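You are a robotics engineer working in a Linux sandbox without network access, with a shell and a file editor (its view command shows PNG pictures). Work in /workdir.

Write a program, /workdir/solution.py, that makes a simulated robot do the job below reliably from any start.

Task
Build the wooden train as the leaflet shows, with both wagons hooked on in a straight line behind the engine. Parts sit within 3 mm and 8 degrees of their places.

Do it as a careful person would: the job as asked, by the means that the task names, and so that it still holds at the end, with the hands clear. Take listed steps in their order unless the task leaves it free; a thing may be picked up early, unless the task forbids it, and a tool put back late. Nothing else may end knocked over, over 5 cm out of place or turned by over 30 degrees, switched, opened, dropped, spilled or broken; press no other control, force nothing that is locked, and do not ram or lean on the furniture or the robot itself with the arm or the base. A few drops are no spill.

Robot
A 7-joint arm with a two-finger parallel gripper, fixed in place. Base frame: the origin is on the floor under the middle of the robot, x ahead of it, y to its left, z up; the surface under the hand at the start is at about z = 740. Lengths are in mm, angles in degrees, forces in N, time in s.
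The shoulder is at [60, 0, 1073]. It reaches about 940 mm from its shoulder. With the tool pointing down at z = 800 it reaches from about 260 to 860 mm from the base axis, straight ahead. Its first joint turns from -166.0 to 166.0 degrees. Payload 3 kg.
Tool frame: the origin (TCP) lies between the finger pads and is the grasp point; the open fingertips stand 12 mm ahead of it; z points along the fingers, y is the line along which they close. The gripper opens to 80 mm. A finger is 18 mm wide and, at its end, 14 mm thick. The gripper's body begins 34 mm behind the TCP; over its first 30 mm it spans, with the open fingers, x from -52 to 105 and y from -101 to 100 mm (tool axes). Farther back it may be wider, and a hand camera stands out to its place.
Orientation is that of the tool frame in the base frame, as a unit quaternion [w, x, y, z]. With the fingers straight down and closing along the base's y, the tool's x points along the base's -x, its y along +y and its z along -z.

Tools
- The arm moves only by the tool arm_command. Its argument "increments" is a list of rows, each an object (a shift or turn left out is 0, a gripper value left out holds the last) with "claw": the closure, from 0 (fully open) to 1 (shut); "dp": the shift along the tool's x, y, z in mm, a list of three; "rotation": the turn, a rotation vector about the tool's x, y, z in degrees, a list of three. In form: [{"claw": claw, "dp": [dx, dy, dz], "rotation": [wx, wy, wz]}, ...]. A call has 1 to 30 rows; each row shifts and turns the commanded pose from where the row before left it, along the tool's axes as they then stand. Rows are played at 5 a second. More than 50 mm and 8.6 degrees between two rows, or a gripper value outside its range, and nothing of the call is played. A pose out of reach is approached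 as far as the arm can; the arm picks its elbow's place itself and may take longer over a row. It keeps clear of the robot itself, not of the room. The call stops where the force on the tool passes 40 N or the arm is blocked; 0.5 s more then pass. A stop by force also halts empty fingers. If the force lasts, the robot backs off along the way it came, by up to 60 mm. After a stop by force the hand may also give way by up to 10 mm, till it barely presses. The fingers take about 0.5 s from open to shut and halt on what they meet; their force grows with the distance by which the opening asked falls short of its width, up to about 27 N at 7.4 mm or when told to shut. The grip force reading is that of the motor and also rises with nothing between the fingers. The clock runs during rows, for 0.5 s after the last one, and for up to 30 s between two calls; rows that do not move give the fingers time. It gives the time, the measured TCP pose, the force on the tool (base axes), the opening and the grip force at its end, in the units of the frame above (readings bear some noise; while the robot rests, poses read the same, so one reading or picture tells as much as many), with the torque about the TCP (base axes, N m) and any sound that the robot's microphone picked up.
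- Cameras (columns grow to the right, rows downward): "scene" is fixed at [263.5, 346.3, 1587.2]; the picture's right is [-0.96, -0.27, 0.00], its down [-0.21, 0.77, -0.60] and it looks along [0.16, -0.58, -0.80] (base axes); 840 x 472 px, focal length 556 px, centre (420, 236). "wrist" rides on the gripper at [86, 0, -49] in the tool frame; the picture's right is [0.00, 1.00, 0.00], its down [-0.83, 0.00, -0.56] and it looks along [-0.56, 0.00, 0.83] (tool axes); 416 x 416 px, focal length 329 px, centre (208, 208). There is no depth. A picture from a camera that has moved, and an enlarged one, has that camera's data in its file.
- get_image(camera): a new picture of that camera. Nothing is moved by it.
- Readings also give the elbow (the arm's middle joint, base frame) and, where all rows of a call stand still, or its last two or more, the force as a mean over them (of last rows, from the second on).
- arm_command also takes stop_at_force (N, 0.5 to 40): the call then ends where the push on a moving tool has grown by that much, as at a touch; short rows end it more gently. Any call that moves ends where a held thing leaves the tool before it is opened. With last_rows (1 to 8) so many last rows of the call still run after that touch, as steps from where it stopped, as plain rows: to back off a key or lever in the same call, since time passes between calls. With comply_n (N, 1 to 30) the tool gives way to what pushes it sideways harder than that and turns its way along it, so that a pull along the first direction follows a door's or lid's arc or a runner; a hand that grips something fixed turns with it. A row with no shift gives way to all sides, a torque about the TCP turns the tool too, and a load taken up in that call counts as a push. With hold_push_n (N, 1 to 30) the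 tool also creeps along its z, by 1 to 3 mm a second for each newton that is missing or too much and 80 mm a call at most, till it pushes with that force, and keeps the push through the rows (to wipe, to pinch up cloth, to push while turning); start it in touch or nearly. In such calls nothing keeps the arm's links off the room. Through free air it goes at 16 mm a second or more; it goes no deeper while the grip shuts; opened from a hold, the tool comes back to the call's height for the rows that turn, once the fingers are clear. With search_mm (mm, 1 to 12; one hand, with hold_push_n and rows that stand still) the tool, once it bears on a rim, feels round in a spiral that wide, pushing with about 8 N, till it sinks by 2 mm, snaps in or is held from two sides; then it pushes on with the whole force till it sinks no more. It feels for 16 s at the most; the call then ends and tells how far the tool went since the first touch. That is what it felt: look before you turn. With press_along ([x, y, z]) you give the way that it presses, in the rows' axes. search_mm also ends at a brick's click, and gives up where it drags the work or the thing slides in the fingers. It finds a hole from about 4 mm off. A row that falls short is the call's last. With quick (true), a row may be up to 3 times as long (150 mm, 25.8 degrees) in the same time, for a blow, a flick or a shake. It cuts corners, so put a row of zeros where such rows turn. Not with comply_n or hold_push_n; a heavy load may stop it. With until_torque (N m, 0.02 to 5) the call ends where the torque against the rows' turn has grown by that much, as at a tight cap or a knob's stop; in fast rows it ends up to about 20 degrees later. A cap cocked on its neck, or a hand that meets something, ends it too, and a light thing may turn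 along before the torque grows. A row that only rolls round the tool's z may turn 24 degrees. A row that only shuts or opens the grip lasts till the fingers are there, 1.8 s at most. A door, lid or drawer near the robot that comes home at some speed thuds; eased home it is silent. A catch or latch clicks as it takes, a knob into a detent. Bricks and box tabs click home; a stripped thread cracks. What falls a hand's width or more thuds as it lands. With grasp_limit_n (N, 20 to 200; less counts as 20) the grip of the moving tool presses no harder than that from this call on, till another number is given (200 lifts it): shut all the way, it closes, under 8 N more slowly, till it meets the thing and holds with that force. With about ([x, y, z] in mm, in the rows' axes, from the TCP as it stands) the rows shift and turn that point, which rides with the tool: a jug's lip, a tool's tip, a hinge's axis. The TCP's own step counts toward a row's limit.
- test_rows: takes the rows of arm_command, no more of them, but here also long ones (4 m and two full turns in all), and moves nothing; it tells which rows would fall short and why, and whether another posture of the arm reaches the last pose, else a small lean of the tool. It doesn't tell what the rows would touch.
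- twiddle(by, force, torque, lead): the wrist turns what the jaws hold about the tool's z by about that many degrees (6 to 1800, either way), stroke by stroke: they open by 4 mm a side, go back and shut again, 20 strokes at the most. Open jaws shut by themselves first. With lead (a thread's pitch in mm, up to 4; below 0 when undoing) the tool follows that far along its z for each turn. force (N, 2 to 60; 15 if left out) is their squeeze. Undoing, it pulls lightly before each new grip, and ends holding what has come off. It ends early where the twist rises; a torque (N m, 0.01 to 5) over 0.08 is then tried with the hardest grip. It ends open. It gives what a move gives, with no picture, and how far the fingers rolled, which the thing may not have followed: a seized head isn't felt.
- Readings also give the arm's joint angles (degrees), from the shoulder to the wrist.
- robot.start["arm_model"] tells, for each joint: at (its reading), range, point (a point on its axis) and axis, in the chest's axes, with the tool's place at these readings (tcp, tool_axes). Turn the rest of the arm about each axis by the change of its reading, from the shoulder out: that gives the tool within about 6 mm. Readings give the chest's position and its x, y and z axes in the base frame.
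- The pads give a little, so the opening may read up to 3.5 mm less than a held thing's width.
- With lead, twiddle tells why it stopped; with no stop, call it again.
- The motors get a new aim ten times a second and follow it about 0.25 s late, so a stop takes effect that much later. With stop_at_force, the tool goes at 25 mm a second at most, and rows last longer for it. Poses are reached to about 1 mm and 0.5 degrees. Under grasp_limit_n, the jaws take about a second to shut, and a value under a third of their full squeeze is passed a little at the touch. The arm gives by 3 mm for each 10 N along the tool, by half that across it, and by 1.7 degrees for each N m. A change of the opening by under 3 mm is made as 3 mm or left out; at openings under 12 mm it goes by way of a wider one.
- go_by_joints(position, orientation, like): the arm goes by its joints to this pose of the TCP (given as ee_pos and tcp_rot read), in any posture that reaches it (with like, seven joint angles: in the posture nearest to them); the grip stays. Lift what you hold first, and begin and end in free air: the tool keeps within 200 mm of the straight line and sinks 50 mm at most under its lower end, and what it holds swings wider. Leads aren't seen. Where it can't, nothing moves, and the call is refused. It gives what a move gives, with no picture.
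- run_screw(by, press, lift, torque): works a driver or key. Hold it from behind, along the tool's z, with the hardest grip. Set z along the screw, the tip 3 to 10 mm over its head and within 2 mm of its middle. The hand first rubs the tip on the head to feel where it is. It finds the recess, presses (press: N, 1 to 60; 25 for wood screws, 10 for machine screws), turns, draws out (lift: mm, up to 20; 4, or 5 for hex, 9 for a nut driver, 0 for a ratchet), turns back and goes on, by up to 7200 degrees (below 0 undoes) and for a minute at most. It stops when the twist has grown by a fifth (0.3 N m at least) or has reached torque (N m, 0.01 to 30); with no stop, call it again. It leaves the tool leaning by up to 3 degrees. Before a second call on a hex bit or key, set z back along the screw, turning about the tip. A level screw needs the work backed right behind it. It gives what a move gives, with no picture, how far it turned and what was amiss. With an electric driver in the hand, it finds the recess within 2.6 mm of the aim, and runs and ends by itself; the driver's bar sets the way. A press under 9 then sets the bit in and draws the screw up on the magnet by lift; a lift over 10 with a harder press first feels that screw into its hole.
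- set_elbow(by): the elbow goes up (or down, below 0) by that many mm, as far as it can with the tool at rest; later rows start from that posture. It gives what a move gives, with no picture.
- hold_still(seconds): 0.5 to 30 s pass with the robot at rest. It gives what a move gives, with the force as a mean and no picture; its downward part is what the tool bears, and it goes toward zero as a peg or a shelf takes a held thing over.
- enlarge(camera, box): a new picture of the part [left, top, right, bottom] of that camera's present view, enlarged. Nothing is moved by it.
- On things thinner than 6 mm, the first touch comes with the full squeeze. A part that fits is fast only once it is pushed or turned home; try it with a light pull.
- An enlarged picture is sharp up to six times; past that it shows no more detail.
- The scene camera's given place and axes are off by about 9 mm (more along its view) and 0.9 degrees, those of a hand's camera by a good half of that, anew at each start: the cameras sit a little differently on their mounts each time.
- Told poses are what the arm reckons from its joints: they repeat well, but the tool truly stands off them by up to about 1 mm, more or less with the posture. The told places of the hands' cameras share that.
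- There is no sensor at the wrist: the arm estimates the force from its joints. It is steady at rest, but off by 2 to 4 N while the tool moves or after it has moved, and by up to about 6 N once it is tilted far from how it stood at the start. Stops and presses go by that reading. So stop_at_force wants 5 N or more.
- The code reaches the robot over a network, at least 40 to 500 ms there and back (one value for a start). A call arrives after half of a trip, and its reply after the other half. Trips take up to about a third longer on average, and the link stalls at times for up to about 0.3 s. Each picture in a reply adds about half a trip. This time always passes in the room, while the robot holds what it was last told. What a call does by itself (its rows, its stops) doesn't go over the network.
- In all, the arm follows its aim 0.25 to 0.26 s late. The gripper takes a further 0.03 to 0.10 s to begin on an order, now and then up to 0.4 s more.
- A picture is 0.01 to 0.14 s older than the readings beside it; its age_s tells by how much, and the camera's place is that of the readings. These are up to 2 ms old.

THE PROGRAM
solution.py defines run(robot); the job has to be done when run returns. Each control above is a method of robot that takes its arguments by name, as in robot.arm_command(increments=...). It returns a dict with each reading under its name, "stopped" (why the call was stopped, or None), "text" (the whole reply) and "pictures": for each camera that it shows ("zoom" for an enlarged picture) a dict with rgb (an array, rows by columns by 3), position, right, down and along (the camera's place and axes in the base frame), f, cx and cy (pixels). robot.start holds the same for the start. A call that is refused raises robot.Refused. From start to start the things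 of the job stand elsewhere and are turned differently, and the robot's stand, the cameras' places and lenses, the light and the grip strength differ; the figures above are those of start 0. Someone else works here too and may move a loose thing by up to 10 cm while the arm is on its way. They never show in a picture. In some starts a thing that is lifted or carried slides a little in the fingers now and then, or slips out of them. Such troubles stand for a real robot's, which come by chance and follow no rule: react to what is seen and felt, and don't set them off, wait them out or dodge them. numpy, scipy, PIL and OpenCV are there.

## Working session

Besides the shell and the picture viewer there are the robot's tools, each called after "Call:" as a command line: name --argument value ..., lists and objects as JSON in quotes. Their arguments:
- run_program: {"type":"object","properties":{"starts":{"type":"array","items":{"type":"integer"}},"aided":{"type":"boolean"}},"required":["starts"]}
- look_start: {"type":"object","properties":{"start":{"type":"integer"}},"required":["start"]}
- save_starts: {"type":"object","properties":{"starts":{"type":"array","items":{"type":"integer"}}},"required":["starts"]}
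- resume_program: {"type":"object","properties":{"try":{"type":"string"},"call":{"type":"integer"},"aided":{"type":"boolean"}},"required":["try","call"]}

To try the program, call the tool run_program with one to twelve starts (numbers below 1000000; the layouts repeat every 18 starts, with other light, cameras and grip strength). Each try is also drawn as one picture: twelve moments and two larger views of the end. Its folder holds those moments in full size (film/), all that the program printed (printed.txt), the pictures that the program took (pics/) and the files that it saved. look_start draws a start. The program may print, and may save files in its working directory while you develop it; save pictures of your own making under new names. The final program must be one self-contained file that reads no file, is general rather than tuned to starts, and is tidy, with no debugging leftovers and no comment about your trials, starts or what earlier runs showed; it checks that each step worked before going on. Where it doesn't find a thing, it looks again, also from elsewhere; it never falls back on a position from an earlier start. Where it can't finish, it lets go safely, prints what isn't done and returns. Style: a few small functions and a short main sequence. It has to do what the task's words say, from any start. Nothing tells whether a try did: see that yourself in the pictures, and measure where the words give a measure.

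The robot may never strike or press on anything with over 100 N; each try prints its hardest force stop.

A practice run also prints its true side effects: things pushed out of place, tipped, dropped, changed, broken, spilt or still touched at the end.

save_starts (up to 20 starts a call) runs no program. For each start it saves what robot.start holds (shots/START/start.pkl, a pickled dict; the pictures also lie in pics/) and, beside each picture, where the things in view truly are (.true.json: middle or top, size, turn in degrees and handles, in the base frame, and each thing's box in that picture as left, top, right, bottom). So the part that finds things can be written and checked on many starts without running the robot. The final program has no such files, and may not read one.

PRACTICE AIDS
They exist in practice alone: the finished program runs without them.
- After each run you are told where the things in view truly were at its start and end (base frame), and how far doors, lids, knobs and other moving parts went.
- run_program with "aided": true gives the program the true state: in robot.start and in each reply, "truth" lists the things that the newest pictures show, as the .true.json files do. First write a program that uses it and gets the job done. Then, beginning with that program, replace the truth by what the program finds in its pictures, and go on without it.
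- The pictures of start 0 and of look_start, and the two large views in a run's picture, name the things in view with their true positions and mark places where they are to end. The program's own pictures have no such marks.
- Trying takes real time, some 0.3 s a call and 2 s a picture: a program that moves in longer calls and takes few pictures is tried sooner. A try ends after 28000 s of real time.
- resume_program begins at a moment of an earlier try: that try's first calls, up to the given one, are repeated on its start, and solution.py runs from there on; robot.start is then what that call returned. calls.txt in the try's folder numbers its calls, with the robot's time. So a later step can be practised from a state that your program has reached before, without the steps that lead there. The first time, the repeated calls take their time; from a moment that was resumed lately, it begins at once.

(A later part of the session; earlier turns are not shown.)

```bash
cd /workdir && cat src/40_arm.py src/50_plan.py
```

```text
# ---------------------------------------------------------------- the arm

FLANGE, LINK = 207.0, 88.0  # from the TCP back to the last joint, and from there to the wrist
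LEEWAY = 3.0  # how far a move under way may pass the limits that a plan has to keep


def polar(point):
    """Azimuth and distance of a point about the arm's first joint."""
    x, y = point[:2] - SHOULDER[:2]
    return np.degrees(np.arctan2(y, x)), np.hypot(x, y)


def hand_pose(azimuth, radius, z, roll=0.0, lean_out=0.0, lean_aside=0.0):
    """A tool pose in polar terms. At roll 0 the camera is on the side of the base."""
    return (shift(*SHOULDER[:2]) @ spin(z=azimuth) @ pose((radius, 0, z), (lean_aside, -lean_out, 0))
            @ spin(z=roll) @ spin(y=180))


def hand_terms(T):
    """The inverse of hand_pose."""
    azimuth, radius = polar(T[:3, 3])
    local = spin(z=-azimuth) @ T @ spin(y=180)
    axis = np.cross((0, 0, 1), local[:3, 2])
    lean = unit(axis) * np.degrees(np.arctan2(norm(axis), local[2, 2]))
    roll = wrap(heading(spin(*-lean) @ local) - 45) + 45
    return np.array([azimuth, radius, T[2, 3], roll, -lean[1], lean[0]])


def posture(T):
    """Joint angles with the elbow on top, and the wrist's place as seen from the shoulder."""
    x, y, z = T[:3, :3].T
    flange = wrist = T[:3, 3] - FLANGE * z - SHOULDER
    upper, lower = 326.6, 392.8
    for _ in range(4):
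        span, out = norm(wrist), unit(wrist * (1, 1, 0))
        rise = np.arcsin(wrist[2] / span)
        beta, gamma = (np.arccos(np.clip((a * a + span ** 2 - b * b) / (2 * a * span), -1, 1))
                       for a, b in ((upper, lower), (lower, upper)))
        pitch = rise - gamma - np.radians(12.1)
        forearm = np.cos(pitch) * out + np.sin(pitch) * UP
        under, left = np.sin(pitch) * out - np.cos(pitch) * UP, np.array([-out[1], out[0], 0])
        way = -1 if z @ under < -abs(z @ left) else 1
        swivel = np.arctan2(way * z @ left, max(way * z @ under, 0.2 - abs(z @ left)))
        hinge = np.cos(swivel) * left - np.sin(swivel) * under
        turn = np.arctan2(-hinge @ x, hinge @ y)
        wrist = flange + LINK * (np.cos(turn) * x + np.sin(turn) * y)
    joints = np.degrees([np.arctan2(wrist[1], wrist[0]), -rise - beta, 0, beta + gamma, swivel,
                         way * np.arccos(forearm @ z), -turn]) + (0, 75.4, 0, 26.7, 0, 0, 0)
    joints[6] = wrap(joints[6] + 45) - 45
    return joints, wrist


def strain(T, leeway=0.0):
    """0 for an easy pose, rising toward the arm's limits, infinite beyond them."""
    joints, wrist = posture(T)
    span, roll, swivel = norm(wrist), abs(joints[6] + 45), abs(joints[4])
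    if max(span - 718, joints[3] - 169, (swivel - 85) / 5, -20 - joints[5], roll - 156,
           (between(T[:3, 2], -UP) - 63.5) / 2) > leeway:
        return np.inf
    return sum(max(0, excess) for excess in (span - 685, joints[3] - 160, (swivel - 45) / 2,
                                             -joints[5], (roll - 120) / 5))


def paced(route, length, angle, speed):
    """Poses of route(0..1), one a row, with a soft start and end; speed is in mm a row."""
    rows = max(length / speed, angle / min(7.5, speed / 3), 1)
    ramp_rows = int(min(2, rows / 2))
    steps = np.r_[np.arange(1, ramp_rows + 1), np.full(int(np.ceil(rows)) - ramp_rows, ramp_rows + 1),
                  np.arange(ramp_rows, 0, -1)]
    return [route(s) for s in np.cumsum(steps) / steps.sum()]


def line(a, b, speed=40):
    step = twist(inv(a) @ b)
    return paced(lambda s: a @ pose(s * step[:3], s * step[3:]), norm(step[:3]), norm(step[3:]), speed)


def arc(a, b, speed=40):
    """Like line, but round the base, so that the wrist's roll stays within its range."""
    start, step = hand_terms(a), hand_terms(b) - hand_terms(a)
    length = norm([np.radians(step[0]) * max(start[1], start[1] + step[1]), step[1], step[2]])
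    angle = norm([abs(step[0] + step[3]) + 0.3 * abs(step[0]), *step[4:]])
    return paced(lambda s: hand_pose(*(start + s * step)), length, 1.1 * angle, speed)


class Arm:
    """The robot's controls, in terms of tool poses; `aim` is the commanded pose."""

    def __init__(self, robot):
        self.robot, self.opening, self.adrift = robot, 80.0, False
        self.read(robot.start)
        self.aim = self.tool

    def read(self, reply):
        w, x, y, z = reply['tcp_rot']
        self.tool = pose(reply['ee_pos'], Rotation.from_quat([x, y, z, w]).as_rotvec(degrees=True))
        self.reply, self.width = reply, reply['grip_width']
        return reply.get('stopped')

    def follow(self, poses, rest=0, **options):
        """Play the poses; returns why the arm stopped early, if it did."""
        pairs = list(zip([self.aim] + poses, poses))
        steps = [twist(inv(a) @ b) for a, b in pairs]
        rows = [{'dp': s[:3].tolist(), 'rotation': s[3:].tolist()} for s in steps] + [{}] * rest
        self.aim = poses[-1]
        for chunk in np.array_split(rows, -(-len(rows) // 30)):
            stopped = self.read(self.robot.arm_command(increments=list(chunk), **options))
            if stopped:
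                way = [T for a, b in pairs for T in line(a, b, 0.3)]
                self.aim, self.adrift = min(way, key=lambda T: sum(differ(T, self.tool))), True
                return stopped
        return None

    def move(self, T, speed=40, rest=0, **options):
        return self.follow(line(self.aim, T, speed), rest, **options)

    def jump(self, T):
        """Go to a pose in free air by the joints, ending with the elbow on top."""
        x, y, z, w = Rotation.from_matrix(T[:3, :3]).as_quat().tolist()
        try:
            stopped = self.read(self.robot.go_by_joints(
                position=T[:3, 3].tolist(), orientation=[w, x, y, z], like=posture(T)[0].tolist()))
        except self.robot.Refused:
            return self.follow(arc(self.aim, T), rest=1)
        self.aim, self.adrift = self.tool if stopped else T, bool(stopped)
        return stopped

    def jaws(self, opening):
        self.opening = float(np.clip(opening, 0, 80))
        self.read(self.robot.arm_command(increments=[{'claw': 1 - self.opening / 80}]))

    def picture(self):
        return self.robot.get_image(camera='wrist')['pictures']['wrist']


# ---------------------------------------------------------------- room and reach

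Move = namedtuple('Move', 'cost thing grasp start goal')
NO_MOVE = Move(np.inf, None, None, None, None)


class Thing:
    """A part or vehicle; `load` lists (part, seat) of what it bears, `grasp` how it is held.

    It is `loose` till it is in its place, and `perched` if it stands askew above that place.
    """

    def __init__(self, name, kind, T=None):
        self.name, self.kind, self.shape, self.pose = name, kind, kind.shape, T
        self.load, self.grasp, self.loose = [], None, bool(kind.grips) and name != 'engine'
        self.perched = False

    @property
    def body(self):
        return self.shape, self.pose

    def bear(self, load):
        self.load = load
        self.shape = self.kind.shape.joined([(part.shape, seat) for part, seat in load])


def cloud(bodies):
    return np.vstack([apply(T, shape.skin) for shape, T in bodies]).astype(np.float32)


def gaps(points, T, boxes, enough=25.0):
    """For boxes given in the frame T, the distance (up to `enough`) to the nearest point."""
    found = np.full(len(boxes), float(enough))
    for i, (low, high) in enumerate(boxes):
        middle, half = apply(T, (low + high) / 2), (high - low) / 2
        extent = np.abs(T[:3, :3]) @ (half + enough)
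        near = points[points[:, 2] > middle[2] - extent[2]]
        near = near[np.abs(near[:, 0] - middle[0]) < extent[0]]
        near = near[np.abs(near[:, 1] - middle[1]) < extent[1]]
        found[i] = (np.abs((near - middle) @ T[:3, :3]) - half).max(1).min(initial=enough)
    return found


def lowest(T, boxes):
    """The height of the boxes' lowest corner."""
    return min(apply(T, boxes.mean(1))[:, 2] - np.ptp(boxes, axis=1) @ np.abs(T[2, :3]) / 2)


def around(points, T, reach=330):
    return points[norm(points[:, :2] - T[:2, 3], axis=1) < reach]


def room(points, T, boxes, enough):
    """Like gaps, for the hand's boxes and the arm's wrist."""
    wrist = apply(inv(T), SHOULDER + posture(T)[1]) + np.array([[[-55] * 3, [55] * 3]])
    return gaps(points, T, np.vstack([boxes, wrist]), enough)


class Grasp:
    """A way to hold a thing: the tool's pose in the thing's frame, and the jaws' widths."""

    def __init__(self, tool, width, cost=0.0):
        self.tool, self.width, self.cost = tool, width, cost
        self.opening = min(width + 13, 80)
        self.boxes = hand_boxes(self.opening)

    def bother(self, T, points, leeway=0.0):
        """The cost of using the grasp on the thing at T, among these obstacles."""
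        tool = T @ self.tool
        if lowest(tool, self.boxes) < TABLE + 1.5 - leeway:
            return np.inf
        cost = max(strain(tool, leeway), strain(raised(tool, 60), leeway))
        if np.isfinite(cost):
            free = room(points, tool, self.boxes, 12)
            cost += np.sum(100 / free - 100 / 12) if free.min() > 2 - leeway / 2 else np.inf
        return cost


def upright_grasps(kind):
    for (point, azimuths, width, cost), tilt in product(kind.grips, TILTS):
        for azimuth in azimuths if kind.turn else (0,):
            tool = pose(point, (0, 0, azimuth)) @ spin(y=180 + tilt)
            yield Grasp(tool @ shift(z=np.clip((30 - abs(tilt)) / 1.5, -10, 0)), width, cost + abs(tilt))


def fallen_grasps(kind, rest):
    """Grasps by which a fallen thing can be raised, and rough ones to get it out of a corner."""
    lying, heights = kind.rests[rest], kind.falls[rest - 1][1]
    for azimuth, width in sorted({(a, grip[2]) for grip in kind.grips for a in grip[1]}):
        if abs(spin(z=azimuth)[:3, 1] @ lying[2, :3]) < 0.05:
            for z, tilt in product(heights, range(-180, 180, 3)):
                tool = pose((0, 0, z), (0, 0, azimuth)) @ spin(y=180 + tilt) @ shift(z=-4)
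                lean = between((lying @ tool)[:3, 2], -UP)
                if lean < 60:
                    yield Grasp(tool, width, (lean + abs(tilt) + z - heights[0]) / 2)
    for azimuth, tilt in product(ACROSS + ALONG if kind.turn else AROUND, (0, 20, -20, 42)):
        low, high = bounds(kind.shape, spin(z=-azimuth) @ lying)[0]
        middle = (*(low + high)[:2] / 2, max(14, high[2] - 22))
        if high[1] - low[1] < 70:
            tool = inv(lying) @ spin(z=azimuth) @ pose(middle, (0, 180 + tilt, 0))
            yield Grasp(tool, high[1] - low[1], 100 + abs(tilt))


@lru_cache(maxsize=None)
def grasps(kind, shape, rest):
    """The ways to hold a thing that lies in a rest, with the hand clear of it and of the table."""
    found, lying = [], kind.rests[rest]
    for grasp in fallen_grasps(kind, rest) if rest else upright_grasps(kind):
        lack = max(0, 2 - lowest(lying @ grasp.tool, grasp.boxes))
        grasp.tool = shift(*lack * lying[2, :3]) @ grasp.tool
        if lack < 4 and gaps(shape.skin, grasp.tool, grasp.boxes, 2).min() > 1.5:
            found.append(grasp)
    return found


def alike(kind, T):
    """The turns of a pose about the vertical that make no difference to a thing."""
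    return [pose(T[:3, 3], (0, 0, turn)) @ shift(*-T[:3, 3]) @ T
            for turn in range(0, 360, 360 if kind.rest(T) else kind.turn or 15)]


def best_move(thing, goal, points):
    """The cheapest way to move a thing to a goal among obstacles; with no goal, to pick it up."""
    kind = thing.kind
    if thing.grasp:
        goals = alike(kind, thing.pose if goal is None else goal)
        costs = [0 if goal is None else thing.grasp.bother(T, points, LEEWAY - 1) for T in goals]
        return Move(min(costs), thing, thing.grasp, thing.pose, goals[np.argmin(costs)])
    rest, here, best = kind.rest(thing.pose), around(points, thing.pose), NO_MOVE
    start = thing.pose if thing.perched else kind.grounded(thing.pose)
    starts = [start] if kind.turn or rest else [start @ spin(z=turn) for turn in AROUND]
    goals, there = (starts, None) if goal is None else (alike(kind, goal), around(points, goal))
    for grasp in sorted(grasps(kind, thing.shape, rest), key=lambda grasp: grasp.cost):
        if grasp.cost >= best.cost or lowest(goals[0] @ grasp.tool, grasp.boxes) < TABLE:
            continue
        costs = np.array([[grasp.cost + grasp.bother(T, here)] for T in starts])
        if goal is not None and costs.min() < best.cost:
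            first, last = ([hand_terms(T @ grasp.tool)[3] for T in Ts] for Ts in (starts, goals))
            costs = costs + [grasp.bother(T, there) for T in goals]
            costs += np.abs(np.subtract.outer(first, last)) / 60
        i, j = np.unravel_index(costs.argmin(), costs.shape)
        if costs[i, j] < best.cost:
            best = Move(costs[i, j], thing, grasp, starts[i], goals[j])
    return best


def stances(thing):
    """Ways to let go of a thing over the origin, with their costs; upright is best.

    Where the hand can't turn a fallen thing all the way, it may be let go a little short. As a
    last resort, a held thing is put down as it hangs from the upright hand.
    """
    kind, up = thing.kind, thing.pose[2, :3]
    if thing.grasp:
        hanging = spin(y=180) @ inv(thing.grasp.tool)
        yield 500, landed(thing.shape, shift(*-hanging[:3, 3]) @ hanging)
    for rest in kind.rests[:1 if up[2] > 0.9 else None]:
        if rest[2, 2] < -0.2 and rest is not kind.rests[kind.rest(thing.pose)]:
            continue
        axis, cost = np.cross(rest[2, :3], up), 200 * (1 - rest[2, 2]) ** 2
        for share in (0, 0.5, 1) if norm(axis) > 0.4 else (0,):
            leaning = rest @ spin(*-share * (kind.lean if rest[2, 2] > 0.9 else 14) * unit(axis))
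            yield cost + 20 * share, landed(thing.shape, leaning)


def turns(kind, stance):
    """The headings worth trying for a thing that is put down in a stance."""
    return range(0, 360 if kind.rest(stance) else max(kind.turn, 1), 45)


def route(start, end, points, boxes):
    """Poses from one place to another: up, round the base at the least clear height, and down."""
    a, b = hand_terms(start), hand_terms(end)
    ways = sorted(product((2000, 560, 430), range(0, 331, 30)), key=lambda w: w[1] + 6e4 / w[0])
    for least, (radius, rise) in product((15, 6), ways):
        z = max(a[2], b[2]) + rise
        corners = [hand_pose(t[0], min(t[1], limit), z, *t[3:])
                   for t, limit in ((a, 2000), (a, radius), (b, radius), (b, 2000))]
        level = [T for p, q in zip(corners, corners[1:]) if not np.allclose(p, q) for T in arc(p, q)]
        if z < 1150 and all(np.isfinite(strain(T, LEEWAY)) and room(points, T, boxes, least).min() >= least
                            for T in level):
            return ((line(start, corners[0]) if z > a[2] + 1 else []) + level
                    + (line(corners[-1], end) if z > b[2] + 1 else [])) or [end]
    raise Trouble('no clear way for the hand')


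class Layout:
    """Where everything is, and what to move next."""

    def __init__(self):
        self.kinds, self.things, self.area, self.placed = catalogue(), [], None, {}
        self.unchecked = []
        self.missing = [Thing(name, kind) for name, kind in self.kinds.items()
                        for _ in range(max(1, [step[0] for step in STEPS].count(name)))]
        self.fixtures = [(Shape([('white', lathe([(105, 0), (105, 450)]))]), shift(60, 0, TABLE))]

    @property
    def todo(self):
        return [step for step in range(len(STEPS)) if step not in self.placed]

    def attach(self, step, thing, carrier):
        """Note that a step is done, which is yet to be checked."""
        seat = shift(*STEPS[step][2])
        self.placed[step], thing.loose, thing.pose = thing, False, carrier.pose @ seat
        if thing.kind.turn < 360:
            carrier.bear(carrier.load + [(thing, seat)])
            self.things.remove(thing)
        self.doubt(carrier)

    def doubt(self, *vehicles):
        self.unchecked += [vehicle for vehicle in vehicles if vehicle not in self.unchecked]

    def detach(self, thing, carrier):
        """Note that a part is not in its seat after all."""
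        self.placed = {step: part for step, part in self.placed.items() if part is not thing}
        carrier.bear([entry for entry in carrier.load if entry[0] is not thing])
        thing.loose = True
        self.missing.append(thing)

    def named(self, name):
        return [thing for thing in self.things if thing.name == name]

    def lose(self, thing):
        """Note that a thing is not where it was thought to be."""
        if thing.perched:
            return self.try_seat(thing)
        self.things.remove(thing)
        self.missing.append(thing)
        if thing.load:
            self.doubt(thing)

    def try_seat(self, thing):
        """Take a part to be in its seat, till a look at the vehicle tells better."""
        step = next(step for step in self.todo if STEPS[step][0] == thing.name)
        thing.perched = False
        self.attach(step, thing, next(t for t in self.things + self.missing if t.name == STEPS[step][1]))

    def found(self, thing, T, perched=False):
        thing.pose, thing.perched = T, perched
        self.missing.remove(thing)
        self.things.append(thing)

    def bodies(self, *but):
        return self.fixtures + [t.body for t in self.things if t not in but and not t.grasp]

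    def seat(self, step):
        """Where the part of a step belongs, as the train stands now."""
        _, carrier, place, _ = STEPS[step]
        if self.named(carrier)[0].loose:
            return self.seat([s[0] for s in STEPS].index(carrier)) @ shift(*place)
        return self.named(carrier)[0].pose @ shift(*place)

    def coming(self, until):
        """The bodies that the train gains before a step."""
        return [(self.kinds[STEPS[step][0]].shape, self.seat(step)) for step in self.todo if step < until]

    def next_move(self):
        """The move that does the next step, or one that makes room for it; and which it is."""
        step = self.todo[0]
        goal = self.seat(step)
        part = min(self.named(STEPS[step][0]), key=lambda t: norm(t.pose[:2, 3] - goal[:2, 3]))
        move = best_move(part, goal, cloud(self.bodies(part)))
        for parking in self.preparations(part, step, move.cost):
            if parking.thing:
                return parking, False
        if not move.thing:
            raise Trouble(f'no way to move the {part.name}')
        return move, True

    def preparations(self, part, step, cost):
        """Moves that are due before a step, or that would make it cost less."""
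        goal, loose = self.seat(step), [thing for thing in self.things if thing.loose]
        now, new = self.bodies(*loose), self.coming(step + 1)
        for thing in loose:
            if thing is not part and norm(thing.pose[:2, 3] - goal[:2, 3]) < 250:
                before, after = (best_move(thing, None, cloud(b)).cost for b in (now, now + new))
                covered = gaps(cloud([thing.body]), goal, bounds(part.shape))[0] < 12
                if covered or after > max(40, before + 20):
                    yield self.parking(thing)
        fallen = part.kind.rest(part.pose) > 0
        if fallen and cost > 100:
            yield self.parking(part)
        if cost > 50:
            yield self.clearing(part, goal, cost - 30)
        if not fallen and np.isinf(cost):
            yield self.parking(part)

    def clearing(self, thing, goal, limit, depth=0):
        """The parking of a loose thing without which a move would cost less than the limit."""
        others = [t for t in self.things if t.loose and t is not thing]
        move = best_move(thing, goal, cloud(self.bodies(thing, *others)))
        if move.cost >= limit or not others:
            return NO_MOVE
        ends = move.start, move.goal
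        other = max(others, key=lambda t: sum(move.grasp.bother(T, cloud([t.body])) for T in ends))
        hand = hand_shape(round(move.grasp.opening), None)
        return self.parking(other, [(hand, T @ move.grasp.tool) for T in ends], depth)

    def outside(self, places):
        """How far places lie outside the area that is known to be table."""
        return (places @ self.area.equations[:, :2].T + self.area.equations[:, 2]).max(1)

    def spots(self, thing, reserved):
        """Free places on the table within easy reach, away from the train that is to come and
        from other reserved bodies; the best first."""
        low, high = self.area.min_bound, self.area.max_bound
        grid = np.array(list(product(*(np.arange(a, b, 15) for a, b in zip(low, high)))))
        size = norm(thing.shape.skin[:, :2], axis=1).max()
        clouds = cloud(self.bodies(thing)), cloud(self.coming(len(STEPS)) + list(reserved))
        others, train = (cKDTree(points[points[:, 2] < TABLE + 100][::3, :2]).query(grid)[0] - size
                         for points in clouds)
        radius, way = norm(grid - SHOULDER[:2], axis=1), norm(grid - thing.pose[:2, 3], axis=1)
        berth = 140 if thing.kind.rest(thing.pose) else 60
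        cost = (np.maximum(0, berth - others) + np.maximum(0, 90 - train) / 2 + way / 20
                + np.maximum(0, np.abs(radius - 500) - 140) / 2)
        cost[(self.outside(grid) > -size) | (others < 15) | (train < 25)] = np.inf
        while np.isfinite(cost.min()):
            best = grid[cost.argmin()]
            cost[norm(grid - best, axis=1) < berth / 2] = np.inf
            yield best

    def sequel(self, thing, goal, points):
        """The cost of what comes after putting a thing down: seating it, or else raising it."""
        parked = Thing(thing.name, thing.kind, thing.kind.grounded(goal))
        if thing.kind.rest(goal) == 0:
            step = max(i for i, s in enumerate(STEPS) if s[0] == thing.name)
            later = cloud(self.bodies(*[t for t in self.things if t.loose]) + self.coming(step))
            return min(300, best_move(parked, self.seat(step), later).cost)
        place = pose((*goal[:2, 3], TABLE), (0, 0, polar(goal[:3, 3])[0]))
        costs = (best_move(parked, place @ spin(z=turn) @ stance, points).cost
                 for _, stance in stances(parked) if 0.3 < stance[2, 2] - parked.pose[2, 2] < 1.3
                 for turn in turns(thing.kind, stance))
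        return next(filter(np.isfinite, costs), 1000)

    def parking(self, thing, reserved=(), depth=0):
        """A move to a free place from which the thing can later go to its seat."""
        points, best = cloud(self.bodies(thing)), NO_MOVE
        lifting = best_move(thing, None, points).cost
        if lifting > 90 and depth < 3:
            best = self.clearing(thing, None, lifting - 40, depth + 1)
        if best.thing or np.isinf(lifting):
            return best
        least, spots = np.inf, list(islice(self.spots(thing, reserved), 8))
        choices = [(toll + 12 * rank, pose((*spot, TABLE), (0, 0, polar(spot)[0] + turn)) @ stance)
                   for (toll, stance), (rank, spot) in product(stances(thing), enumerate(spots))
                   for turn in turns(thing.kind, stance)]
        moves = ((toll, best_move(thing, goal, points))
                 for toll, goal in sorted(choices, key=lambda choice: choice[0]) if toll + 70 < least)
        for toll, move in islice(((toll, move) for toll, move in moves if move.thing), 25):
            cost = toll + move.cost
            cost += self.sequel(thing, move.goal, points) if cost < least else 0
            if cost < least and (cost < 1000 + toll or thing.grasp):
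                best, least = move, cost
        return best
```

```bash
cd /workdir && sed -n 1,215p src/60_eyes.py; wc -l src/*.py
```

```text
# ---------------------------------------------------------------- keeping track of things

class Hand:
    """The arm with its camera and what it holds, moving among the things of a layout."""

    def __init__(self, robot):
        self.arm, self.layout = Arm(robot), Layout()
        self.sample = robot.start['pictures']['wrist']
        self.mount = inv(self.arm.tool) @ View(self.sample).told
        self.correction, self.tint = np.eye(4), None
        self.held, self.anchor, self.unsure = None, None, False
        overview = View(robot.start['pictures']['scene'])
        self.middle = polar(overview.ground(overview.centre))[0]

    @property
    def hold(self):
        """The held thing's pose in the tool frame."""
        return inv(self.held.grasp.tool)

    def view(self, picture, width):
        view = View(picture, self.correction, tint=self.tint)
        view.tool = view.told @ inv(self.mount)
        view.cover = [(hand_shape(round(width)), view.tool)]
        if self.held:
            self.measure_hold(view)
            view.cover.append(self.held.body)
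        return view

    def look(self):
        return self.view(self.arm.picture(), self.arm.width)

    def take(self, thing, grasp):
        """Shut the fingers on a thing."""
        self.arm.jaws(0)
        width = self.arm.width
        if not 4 < width < grasp.width + 6:
            self.arm.jaws(grasp.opening)
            raise Trouble(f'the fingers missed the {thing.name}')
        self.held, self.anchor, self.unsure = thing, inv(self.arm.tool) @ thing.pose, False
        self.anchor[1, 3] = inv(grasp.tool)[1, 3]
        thing.grasp = Grasp(inv(self.anchor), grasp.width if width > grasp.width - 5 else width)
        thing.perched = False

    @property
    def dropped(self):
        return self.held and self.arm.width < 0.6 * self.held.grasp.width

    def measure_hold(self, view):
        """Measure how the held thing sits in the fingers: as it was taken, unless it has slid."""
        held, blockers = self.held, self.layout.bodies()
        if self.dropped:
            raise Trouble(f'the {held.name} has left the fingers')
        held.pose = view.tool @ self.hold
        shown, bare = (visible_edges(*held.body, view, bodies)[1] for bodies in (blockers, []))
        if shown < 0.6 * bare:
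            return
        axes = spin(z=heading(spin(z=-90) @ view.tool @ spin(z=90)))

        def attempt(x, z, turn, spread):
            start = shift(*axes[:3, :3] @ (x, 0, z)) @ view.tool @ spin(y=turn) @ self.anchor
            T, support, _ = fit(held.shape, start, [view], blockers, spread, axes,
                                (4, 3, 2, 1.5, 1, 0.7, 0.7))
            return support - 0.002 * (abs(x) + abs(z) + abs(turn)), T

        support, T = attempt(0, 0, 0, (0.1, 1, 0.5, 0.3, 0.3, 1))
        if support < 0.7 or max(differ(view.tool @ self.anchor, T)) > 2:
            slid, there = max((attempt(*start, (0.3, 1, 3, 0.5, 4, 1)) for start in
                               product((0, 6, -6), (0, -6, -12), (0, 10, -10))), key=lambda a: a[0])
            if slid > 0.5 and (slid > support + 0.08 or max(differ(view.tool @ self.anchor, T)) > 2):
                support, T, self.anchor = slid, there, inv(view.tool) @ there
        self.unsure = support < 0.5
        if not self.unsure:
            held.pose, held.grasp = T, Grasp(inv(T) @ view.tool, held.grasp.width)

    def let_go(self):
        self.arm.jaws(self.held.grasp.opening)
        self.held.grasp = self.held = None

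    def boxes(self):
        """The hand and what it holds."""
        boxes = hand_boxes(max(self.arm.width, self.arm.opening))
        return np.vstack([boxes, bounds(self.held.shape, self.hold)]) if self.held else boxes

    def fits(self, T, least):
        clear = room(cloud(self.layout.bodies()), T, self.boxes(), least).min() >= least
        return clear and np.isfinite(strain(T))

    def check(self, stopped):
        if stopped:
            raise Trouble(f'the arm stopped: {stopped}')

    def travel(self, T):
        way = route(self.arm.aim, T, cloud(self.layout.bodies()), self.boxes())
        self.check(self.arm.follow(way, rest=1))
        if self.arm.adrift or abs(self.arm.reply['joint angles'][2]) > 25:
            self.check(self.arm.jump(T))

    def close_in(self, T):
        """Go to a pose near by: straight if that is free, else across first and then down."""
        start, level = self.arm.aim, raised(T, self.arm.aim[2, 3] - T[2, 3])
        direct = line(start, T, 25)
        free = level[2, 3] < T[2, 3] + 30 or all(self.fits(step, 5) for step in direct[:-2])
        self.check(self.arm.follow(direct if free else line(start, level) + line(level, T, 25), rest=1))

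    def rise(self, height):
        """Go straight up till the hand and what it holds are that high above the table."""
        lack = TABLE + height - lowest(self.arm.aim, self.boxes())
        while lack > 5 and np.isinf(strain(raised(self.arm.aim, lack))):
            lack -= 5
        if lack > 5:
            self.check(self.arm.move(raised(self.arm.aim, lack), 20))

    def viewpoint(self, point, distance, roll, lean):
        """The tool pose from which the camera looks at a point, leaning about the fingers' line."""
        T = hand_pose(*polar(point), point[2], roll) @ spin(y=lean)
        return T @ shift(*-apply(self.mount, (0, 0, distance)))

    def sight(self, thing, T):
        """The share of a thing's edges that the camera would see with the tool at T."""
        view = View(self.sample)
        view.pose, view.cover = T @ self.mount @ self.correction, [(hand_shape(round(self.arm.width)), T)]
        view.cover += [(self.held.shape, T @ self.hold)] if self.held else []
        return visible_edges(*thing.body, view, self.layout.bodies(thing))[1]

    def vantage(self, thing, T):
        """A free tool pose not far over T from which a thing shows well."""
        forward, toward = (unit(v * (1, 1, 0)) for v in (-T[:3, 0], thing.pose[:3, 3] - T[:3, 3]))
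        offsets = [35 * forward, 0 * forward, 70 * forward] + [d * toward for d in (60, 110, 160)]
        stands = [raised(shift(*offset) @ T, rise) for rise in (65, 110) for offset in offsets]
        merits = [min(self.sight(thing, stand), 0.6) - differ(stand, T)[0] / 1500 - 0.002 * i
                  if self.fits(stand, 15) else -9 for i, stand in enumerate(stands)]
        return stands[np.argmax(merits)]

    def look_at(self, point, count, stands):
        """Views of a point from the first few of the stands (roll, lean, distance) that are free."""
        views = []
        for roll, lean, distance in stands:
            T = self.viewpoint(point, distance, roll, lean)
            if len(views) < count and lowest(T, self.boxes()) > TABLE + 100 and self.fits(T, 25):
                self.travel(T)
                views.append(self.look())
        return views

    def locate(self, thing, views):
        """Measure where a thing is, near to where it was."""
        blockers = self.layout.bodies(thing)
        if thing.perched:
            score, T = presence(thing, thing.pose, views, blockers, (1, 1, 0.5, 1, 1, 1))
        else:
            score, T = standing(thing, views, blockers)
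        if score is not None and score < 0.52:
            self.layout.lose(thing)
            raise Trouble(f'the {thing.name} is not where it was')
        thing.pose = T

    def watch(self, view):
        """See that no loose thing has come to stand near the hand."""
        layout = self.layout
        colours = {thing.kind.colour for thing in layout.things if thing.loose}
        for place in strangers(view, colours, layout.bodies()):
            near = norm(place[:2] - view.tool[:2, 3]) < 170 and layout.outside(place[None, :2])[0] < 0
            if near and norm(cloud(layout.fixtures)[:, :2] - place[:2], axis=1).min() > 25:
                raise Trouble('something is in the way')

    def seats(self, carrier):
        """For each part of a vehicle: the part, its seat, and the bodies that may hide it."""
        bodies = self.layout.bodies(carrier) + [(carrier.kind.shape, carrier.pose)]
        return [(part, carrier.pose @ seat,
                 bodies + [(p.shape, carrier.pose @ s) for p, s in carrier.load if p is not part])
                for part, seat in carrier.load]

    def in_order(self, carrier, view):
        """Does the view leave no doubt about those parts of a vehicle that it shows?"""
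        scores = [at_home(part, seat, [view], others) for part, seat, others in self.seats(carrier)]
        return all(score is None or score > 0.6 for score in scores)

    def inspect(self, carrier):
        """Measure a vehicle from several sides, and see that its parts sit in their seats."""
        side = heading(carrier.pose) - polar(carrier.pose[:3, 3])[0] + 90
        rolls = sorted(((side + turn + 135) % 360 - 135 for turn in (0, 180, 50, 230, -50, 130)),
                       key=lambda roll: abs(np.sin(np.radians(roll - side))))
        views = self.look_at(apply(carrier.pose, (0, 0, 50)), 3,
                             [(roll, lean, 210) for lean in (0, 25) for roll in rolls])
        self.locate(carrier, views or [self.look()])
        self.layout.unchecked.remove(carrier)
        for part, seat, others in self.seats(carrier):
            T = whereabouts(part, seat, views, others)
            if T is not seat:
                self.layout.detach(part, carrier)
                if T is not None:
                    self.layout.found(part, T, perched=True)

    def sweep(self, span):
        """Pictures of the table from high up, in two arcs round the base."""
        side, pictures = (1 if polar(self.arm.aim[:3, 3])[0] < self.middle else -1), []
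        for radius, lean, step, way in ((400, -30, 25, side), (620, -14, 15, -side)):
            for azimuth in np.linspace(-span, span, 1 + round(2 * span / step)):
                T = hand_pose(self.middle + way * azimuth, radius, 1060, 0, lean)
                if self.arm.aim[2, 3] < 1000:
                    self.travel(T)
                else:
                    self.check(self.arm.jump(T))
                pictures.append((self.arm.picture(), self.arm.width))
        if self.tint is None:
            self.tint = commonest_tint([picture for picture, _ in pictures])
        return [self.view(*entry) for entry in pictures]

    def calibrate(self, engine, survey):
        """Look at the engine from all sides to learn where the camera truly sits on the hand."""
        fixtures, views, poses = self.layout.fixtures, [], []
        for stand in ((-80, 0, 200), (-20, 25, 260), (40, 0, 160), (100, -15, 220), (170, 15, 200),
                      (0, -10, 170), (70, 25, 200), (-60, 20, 170), (20, 15, 200), (130, 25, 240)):
            for view in self.look_at(apply(engine.pose, (0, 0, 40)), len(views) < 5, [stand]):
   27 src/00_head.py
  149 src/10_geometry.py
  182 src/20_parts.py
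   21 src/25_steps.py
  225 src/30_vision.py
  273 src/35_find.py
  135 src/40_arm.py
  356 src/50_plan.py
  299 src/60_eyes.py
  161 src/70_job.py
 1828 total
```

```bash
cd /workdir && for s in 1 8; do echo == $s; grep -E "EXP|TROUBLE|MOVE|STOPPED|find|ASTRAY|LOST" runs/056_start$s/log.txt | cut -c1-200 | tail -32; done; cat dev/show.py dev/t_fall.py dev/t_plan.py
```

```text
== 1
[90 t158] MOVE 3 chimney seat cost 0 grip [0.0, 0.0, 37.0] 24 from [-8.0, 390.0, 777.0, 127.0, -0.0, 0.0] to [-9.0, 501.0, 833.0, 110.0, 0.0, 0.0]
[110 t191] EXP chimney along off [-0.1, -0.2, 0.8, 0.0, 0.1] w 23.4 [] tilt 5 OK
[110 t191] MOVE 3 chimney seat cost 0 grip [0.0, 0.0, 37.0] 24 from [-10.0, 503.0, 832.0, -71.0, -0.0, -0.0] to [-10.0, 503.0, 832.0, -71.0, -0.0, -0.0]
[130 t220] EXP chimney along off [1.0, 0.0, -0.1, -0.1, -0.1] w 23.4 [] tilt 8 OK
[130 t220] MOVE 3 chimney seat cost -10 grip [0.0, 0.0, 37.0] 24 from [-10.0, 503.0, 831.0, -70.0, -0.0, -0.0] to [-10.0, 503.0, 831.0, -70.0, -0.0, -0.0]
[150 t250] EXP chimney along off [0.1, 0.2, -0.5, 0.2, -0.1] w 23.5 [] tilt 8 OK
[150 t250] MOVE 3 chimney seat cost -10 grip [0.0, 0.0, 37.0] 24 from [-10.0, 503.0, 832.0, -70.0, -0.0, -0.0] to [-10.0, 503.0, 832.0, -70.0, -0.0, -0.0]
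[170 t279] EXP chimney along off [0.6, -0.9, -0.8, -0.1, -0.2] w 23.3 [] tilt 5 OK
[170 t279] MOVE 3 chimney seat cost -10 grip [0.0, 0.0, 37.0] 24 from [-10.0, 502.0, 832.0, -70.0, 0.0, 0.0] to [-10.0, 502.0, 832.0, -70.0, 0.0, 0.0]
[189 t304] EXP chimney along off [0.6, -0.0, -2.0, 0.0, -0.2] w 23.4 [] tilt 8 OK
[189 t304] MOVE 3 chimney seat cost -10 grip [0.0, 0.0, 37.0] 24 from [-10.0, 504.0, 832.0, -71.0, -0.0, -0.0] to [-10.0, 504.0, 832.0, -71.0, -0.0, -0.0]
[208 t332] EXP chimney along off [0.0, 0.7, -0.4, 0.2, -0.2] w 23.4 [] tilt 8 OK
[208 t332] MOVE 3 chimney seat cost -10 grip [0.0, 0.0, 37.0] 24 from [-9.0, 504.0, 832.0, -71.0, -0.0, -0.0] to [-9.0, 504.0, 832.0, -71.0, -0.0, -0.0]
[227 t359] EXP chimney across off [0.6, 0.6, -0.8, 0.2, -0.2] w 23.4 [] tilt 8 OK
[227 t359] MOVE 3 chimney seat cost -10 grip [0.0, 0.0, 37.0] 24 from [-9.0, 504.0, 833.0, -72.0, -0.0, -0.0] to [-9.0, 504.0, 833.0, -72.0, -0.0, -0.0]
[246 t383] EXP chimney across off [0.3, 0.3, -1.0, -0.0, -0.2] w 23.3 [] tilt 4 OK
[246 t383] MOVE 3 chimney seat cost -10 grip [0.0, 0.0, 37.0] 24 from [-9.0, 504.0, 833.0, -72.0, -0.0, -0.0] to [-9.0, 504.0, 833.0, -72.0, -0.0, -0.0]
[265 t410] EXP chimney along off [0.4, 0.2, 0.1, 0.4, 0.1] w 23.3 [] tilt 8 OK
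[265 t410] EXP rolled 7.1
[265 t410] MOVE 3 chimney seat cost -10 grip [0.0, 0.0, 37.0] 24 from [-10.0, 508.0, 832.0, -72.0, -0.0, -0.0] to [-10.0, 508.0, 832.0, -72.0, -0.0, -0.0]
[282 t435] TROUBLE not in v107 [0.16, 0.3] [0.56, 0.47]
[298 t464] MOVE 3 chimney seat cost -10 grip [0.0, 0.0, 37.0] 24 from [1.0, 437.0, 777.0, -75.0, 0.0, -0.0] to [-10.0, 507.0, 834.0, -72.0, -0.0, 0.0]
[316 t490] EXP chimney across off [0.3, 1.0, -1.6, -0.2, -0.2] w 23.5 [] tilt 83 POP
[322 t507] ASTRAY chimney False
[329 t528]   find chimney 3 [(0.73, 379, -118, 747, -84, 1), (0.72, 378, -119, 747, -84, 1), (0.69, 385, -119, 747, -93, 1)]
[335 t546]   find chimney 3 [(0.77, 379, -118, 747, -84, 1), (0.5, 535, -157, 747, 82, 1), (0.46, 536, -89, 747, -82, 1)]
[335 t546] TROUBLE no way to move the chimney v130 [0.18, 0.38] [0.77, 0.77]
[342 t565] TROUBLE no way to move the chimney v133 [0.71, 0.76] [0.79, 0.79]
[349 t582] TROUBLE no way to move the chimney v136 [0.68, 0.77] [0.84, 0.84]
[356 t600] TROUBLE no way to move the chimney v139 [0.7, 0.78] [0.82, 0.82]
[363 t617] TROUBLE no way to move the chimney v142 [0.72, 0.79] [0.81, 0.81]
[370 t635] TROUBLE no way to move the chimney v145 [0.67, 0.77] [0.81, 0.81]
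== 8
[133 t248] MOVE 3 chimney seat cost 0 grip [0.0, 0.0, 37.0] 24 from [-10.0, 458.0, 834.0, 99.0, 0.0, 0.0] to [-10.0, 458.0, 834.0, 99.0, -0.0, -0.0]
[152 t275] EXP chimney across off [1.0, 0.0, -0.7, -0.1, 0.2] w 23.1 [] tilt 8 OK
[152 t275] MOVE 3 chimney seat cost -10 grip [0.0, 0.0, 37.0] 24 from [-10.0, 459.0, 833.0, 99.0, 0.0, 0.0] to [-10.0, 459.0, 833.0, 99.0, -0.0, -0.0]
[169 t300] TROUBLE not in v66 [0.75] [0.73, 0.61]
[186 t332] MOVE 3 chimney seat cost -9 grip [0.0, 0.0, 37.0] 24 from [-1.0, 371.0, 777.0, 105.0, -0.0, 0.0] to [-10.0, 458.0, 833.0, 99.0, 0.0, -0.0]
[205 t360] EXP chimney along off [-0.2, 0.0, -1.2, 0.1, -0.4] w 23.3 [] tilt 8 OK
[205 t360] MOVE 3 chimney seat cost -10 grip [0.0, 0.0, 37.0] 24 from [-10.0, 458.0, 834.0, 99.0, 0.0, 0.0] to [-10.0, 458.0, 834.0, 99.0, -0.0, -0.0]
[224 t384] EXP chimney along off [-0.3, 0.2, -1.7, 0.1, 0.1] w 23.1 [] tilt 8 OK
[224 t384] MOVE 3 chimney seat cost -10 grip [0.0, 0.0, 37.0] 24 from [-10.0, 459.0, 832.0, 99.0, -0.0, -0.0] to [-10.0, 459.0, 832.0, 99.0, 0.0, 0.0]
[243 t410] EXP chimney across off [0.2, 0.6, 0.2, 0.4, 0.1] w 23.5 [] tilt 8 OK
[243 t410] MOVE 3 chimney seat cost -10 grip [0.0, 0.0, 37.0] 24 from [-10.0, 459.0, 832.0, 99.0, -0.0, -0.0] to [-10.0, 459.0, 832.0, 99.0, 0.0, 0.0]
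[262 t434] EXP chimney across off [0.6, 0.2, 0.3, -0.1, 0.1] w 23.3 [] tilt 8 OK
[262 t434] MOVE 3 chimney seat cost -10 grip [0.0, 0.0, 37.0] 24 from [-10.0, 459.0, 832.0, 99.0, -0.0, 0.0] to [-10.0, 459.0, 832.0, 99.0, 0.0, -0.0]
[281 t458] EXP chimney across off [0.5, 0.2, -0.1, -0.3, 0.0] w 23.3 [] tilt 2 OK
[281 t458] MOVE 3 chimney seat cost -10 grip [0.0, 0.0, 37.0] 24 from [-10.0, 458.0, 833.0, 99.0, 0.0, 0.0] to [-10.0, 458.0, 833.0, 99.0, -0.0, -0.0]
[300 t481] EXP chimney across off [-0.0, 0.7, -0.1, -0.1, 0.3] w 23.5 [] tilt 8 OK
[300 t481] MOVE 3 chimney seat cost -10 grip [0.0, 0.0, 37.0] 24 from [-10.0, 459.0, 832.0, 99.0, -0.0, 0.0] to [-10.0, 459.0, 832.0, 99.0, 0.0, -0.0]
[319 t509] EXP chimney along off [-0.2, 1.0, -1.2, 0.4, 0.2] w 23.5 [] tilt 8 OK
[319 t509] MOVE 3 chimney seat cost -10 grip [0.0, 0.0, 37.0] 24 from [-10.0, 458.0, 833.0, 99.0, -0.0, -0.0] to [-10.0, 458.0, 833.0, 99.0, 0.0, 0.0]
[338 t536] EXP chimney across off [0.7, 0.3, 0.1, 0.1, 0.1] w 23.5 [] tilt 83 POP
[345 t554] ASTRAY chimney False
[352 t576]   LOST churn
[352 t576]   find chimney 3 [(0.75, 444, -182, 747, -21, 1), (0.75, 445, -181, 747, -21, 1), (0.55, 444, -184, 747, -3, 1)]
[360 t602]   find chimney 3 [(0.71, 444, -182, 747, -22, 1), (0.7, 444, -182, 747, -22, 1), (0.7, 444, -181, 747, -21, 1)]
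[360 t602]   find churn 3 [(0.92, 370, -241, 753, -131, 1), (0.66, 339, -272, 753, -133, 1), (0.59, 361, -250, 740, -1, 0)]
[368 t627]   find churn 3 [(0.91, 370, -242, 753, -148, 1), (0.47, 352, -260, 740, 3, 0)]
[368 t627] TROUBLE no way to move the chimney v141 [0.35, 0.5] [0.6, 0.64]
[375 t645] TROUBLE no way to move the chimney v144 [0.84, 0.83] [0.98, 0.98]
[382 t662] TROUBLE no way to move the chimney v147 [0.87, 0.83] [0.98, 0.98]
[389 t678] TROUBLE no way to move the chimney v150 [0.86, 0.79] [0.98, 0.98]
[396 t695] TROUBLE no way to move the chimney v153 [0.78, 0.82] [0.98, 0.98]
[403 t712] TROUBLE no way to move the chimney v156 [0.87, 0.82] [0.98, 0.98]
# show.py RUN n1 n2 ... : overlays of stored views (model as it was at the NEXT stored view)
exec(open('/workdir/dev/load.py').read())
K=catalogue(); LEAF=leaflet()
def stored(run): return pickle.load(open(f'/workdir/runs/{run}/views.pkl','rb'))
def rebuild(S,n,after=True):
    e=S[n-1]; nx=S[min(n,len(S)-1)] if after else e
    v=View(dict(e['cam'],rgb=cv2.imdecode(e['rgb'],-1)),nx['D'],tint=nx['tint']); v.tool=v.told@inv(e['mount']); v.cover=[(hand_shape(round(e['width'])),v.tool)]
    B=[]
    for name,T,load in nx['things']:
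        if name==e['held'] and (name!='churn' or norm(T[:3,3]-v.tool[:3,3])<120): continue
        B+=[(K[name].shape,T)]+[(K[p].shape,T@s) for p,s in load]
    H=(K[e['held']].shape,v.tool@(nx['hold'] if nx['held']==e['held'] else e['hold'])) if e['held'] else None
    return v,B,H,e
if __name__=='__main__' and len(sys.argv)>2:
    S=stored(sys.argv[1]); ims=[]; k=float(os.environ.get('K',1))
    for a in sys.argv[2:]:
        n=int(a.rstrip('rc')); v,B,H,e=rebuild(S,n)
        im=cv2.resize(show_colours(v),None,fx=k,fy=k) if a[-1]=='c' else overlay(v,[] if a[-1]=='r' else B+([H] if H else []),k)
        cv2.putText(im,a,(4,18),0,0.6,(0,255,255),2); ims.append(im)
    montage(ims,min(len(ims),int(os.environ.get('C',4))),'/workdir/dev/a.png')
__name__='x'; exec(open('/workdir/dev/t_plan.py').read())
ims=[]
for n,name,rest,until in eval(sys.argv[2]):
    rng=np.random.default_rng([int(sys.argv[1]),n,rest]); step=[s[0] for s in STEPS].index(name); L=make(n); play(L,max(until,step)); t0=time.time()
    if until>step:
        t=L.placed[step]; L.detach(t,L.named(STEPS[step][1])[0]); L.found(t,np.eye(4))
    t=L.named(name)[0]; P=cloud(L.bodies(t)); c=L.named('engine')[0].pose[:2,3]
    while True:
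        p=c+rng.normal(0,130,2); t.pose=pose((*p,740),(0,0,rng.uniform(0,360)))@shift(*-apply(t.kind.rests[rest],t.shape.centre)[:2])@t.kind.rests[rest]
        if cKDTree(P[:,:2]).query(cloud([t.body])[:,:2])[0].min()>3 and L.outside(p[None])[0]<20: break
    im=draw_layout(L); cv2.circle(im,(int(350-(p[1]-L.area.points.mean(0)[1])*.6),int(300-(p[0]-L.area.points.mean(0)[0])*.6)),22,(255,0,255))
    spots=len(list(islice(L.spots(t,()),8))); pk=best_move(t,None,P).cost
    out=play(L,step+1 if name!='churn' else 15,True)
    print(n,name,rest,round(polar(p)[1]),f'spots {spots} pick {pk:.0f}',' | '.join(out[:6]),f'{time.time()-t0:.0f}s',flush=True)
    if 'TROUBLE' in out[-1]: ims.append(im[100:500,50:650])
if ims: montage(ims,min(2,len(ims)),f'dev/f{sys.argv[1]}.png')
exec(open('/workdir/dev/load.py').read())
LEAF=leaflet()
def make(n):
    L=Layout(); K=L.kinds
    F=pickle.load(open(f'dev/found{n}.pkl','rb'))
    truth=json.load(open(f'shots/{n}/pics/000_scene.true.json'))['things']
    L.things=[Thing(NAMES[t['name']],K[NAMES[t['name']]],true_pose(t)) for t in truth if t['name'] in NAMES]+[Thing('lamp',K['lamp'],F[-1]),Thing('spare plank',K['spare plank'],F[-11])]
    L.area=ConvexHull(np.vstack([cloud([t.body for t in L.things])[:,:2],apply(F[0],[(0,-210,0),(0,210,0)])[:,:2]]))
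    L.fixtures.append((LEAF,F[0])); L.missing=[]
    return L
def lean(T): return np.degrees(np.arccos(np.clip(-T[2,2],-1,1)))
def play(L,until=16,verbose=False):
    out=[]
    try:
      for it in range(30 if not verbose else 6):
        if not L.todo or L.todo[0]>=until: break
        m,final=L.next_move(); t=m.thing; a,b=lean(m.start@m.grasp.tool),lean(m.goal@m.grasp.tool)
        if not final: out.append(f'PARK {t.name} {m.cost:.0f} t{a:.0f}/{b:.0f} r{t.kind.rest(m.goal)} l{180-lean(m.goal):.0f}')
        elif m.cost>35 or max(a,b)>1 or verbose: out.append(f'{t.name} {m.cost:.0f} t{a:.0f}/{b:.0f}')
        t.pose=t.kind.grounded(m.goal)
        if final:
            c=L.named(STEPS[L.todo[0]][1])[0]; L.attach(L.todo[0],t,c)
    except Trouble as e: out.append(f'TROUBLE {e}')
    return out
if __name__=='__main__':
  for n in map(int,sys.argv[1:]):
    t0=time.time(); L=make(n); out=play(L)
    print(n,len(L.placed),' | '.join(out),f'{time.time()-t0:.0f}s',flush=True)
```

```bash
cd /workdir && ls; ls dev | head -100
```

```text
__pycache__
dev
pics
runs
shots
solution.py
src
start0
D.npy
a.png
aim.py
b.png
build.sh
collect.py
colours.pkl
d1.py
d2.py
d3.py
dims.py
e1.py
e2.py
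e3.py
e4.py
e5.py
e6.py
ed.py
exp_head.py
exp_tail.py
f1.png
f2.png
found0.pkl
found1.pkl
found10.pkl
found11.pkl
found12.pkl
found2.pkl
found3.pkl
found4.pkl
found5.pkl
found6.pkl
found7.pkl
found9.pkl
head.py
l.sh
l0.png
l1.png
l2.png
l3.png
lay.py
lay0.png
lay1.png
load.py
m.py
o1
o2
scenes0.png
scenes1.png
scenes2.png
show.py
src_0
src_1
state.pkl
stats.py
t4.py
t_dbg.py
t_fall.py
t_find.py
t_find2.py
t_plan.py
t_play.py
t_seat.py
t_survey.py
t_tip.py
t_where.py
tail.py
xb.sh
```

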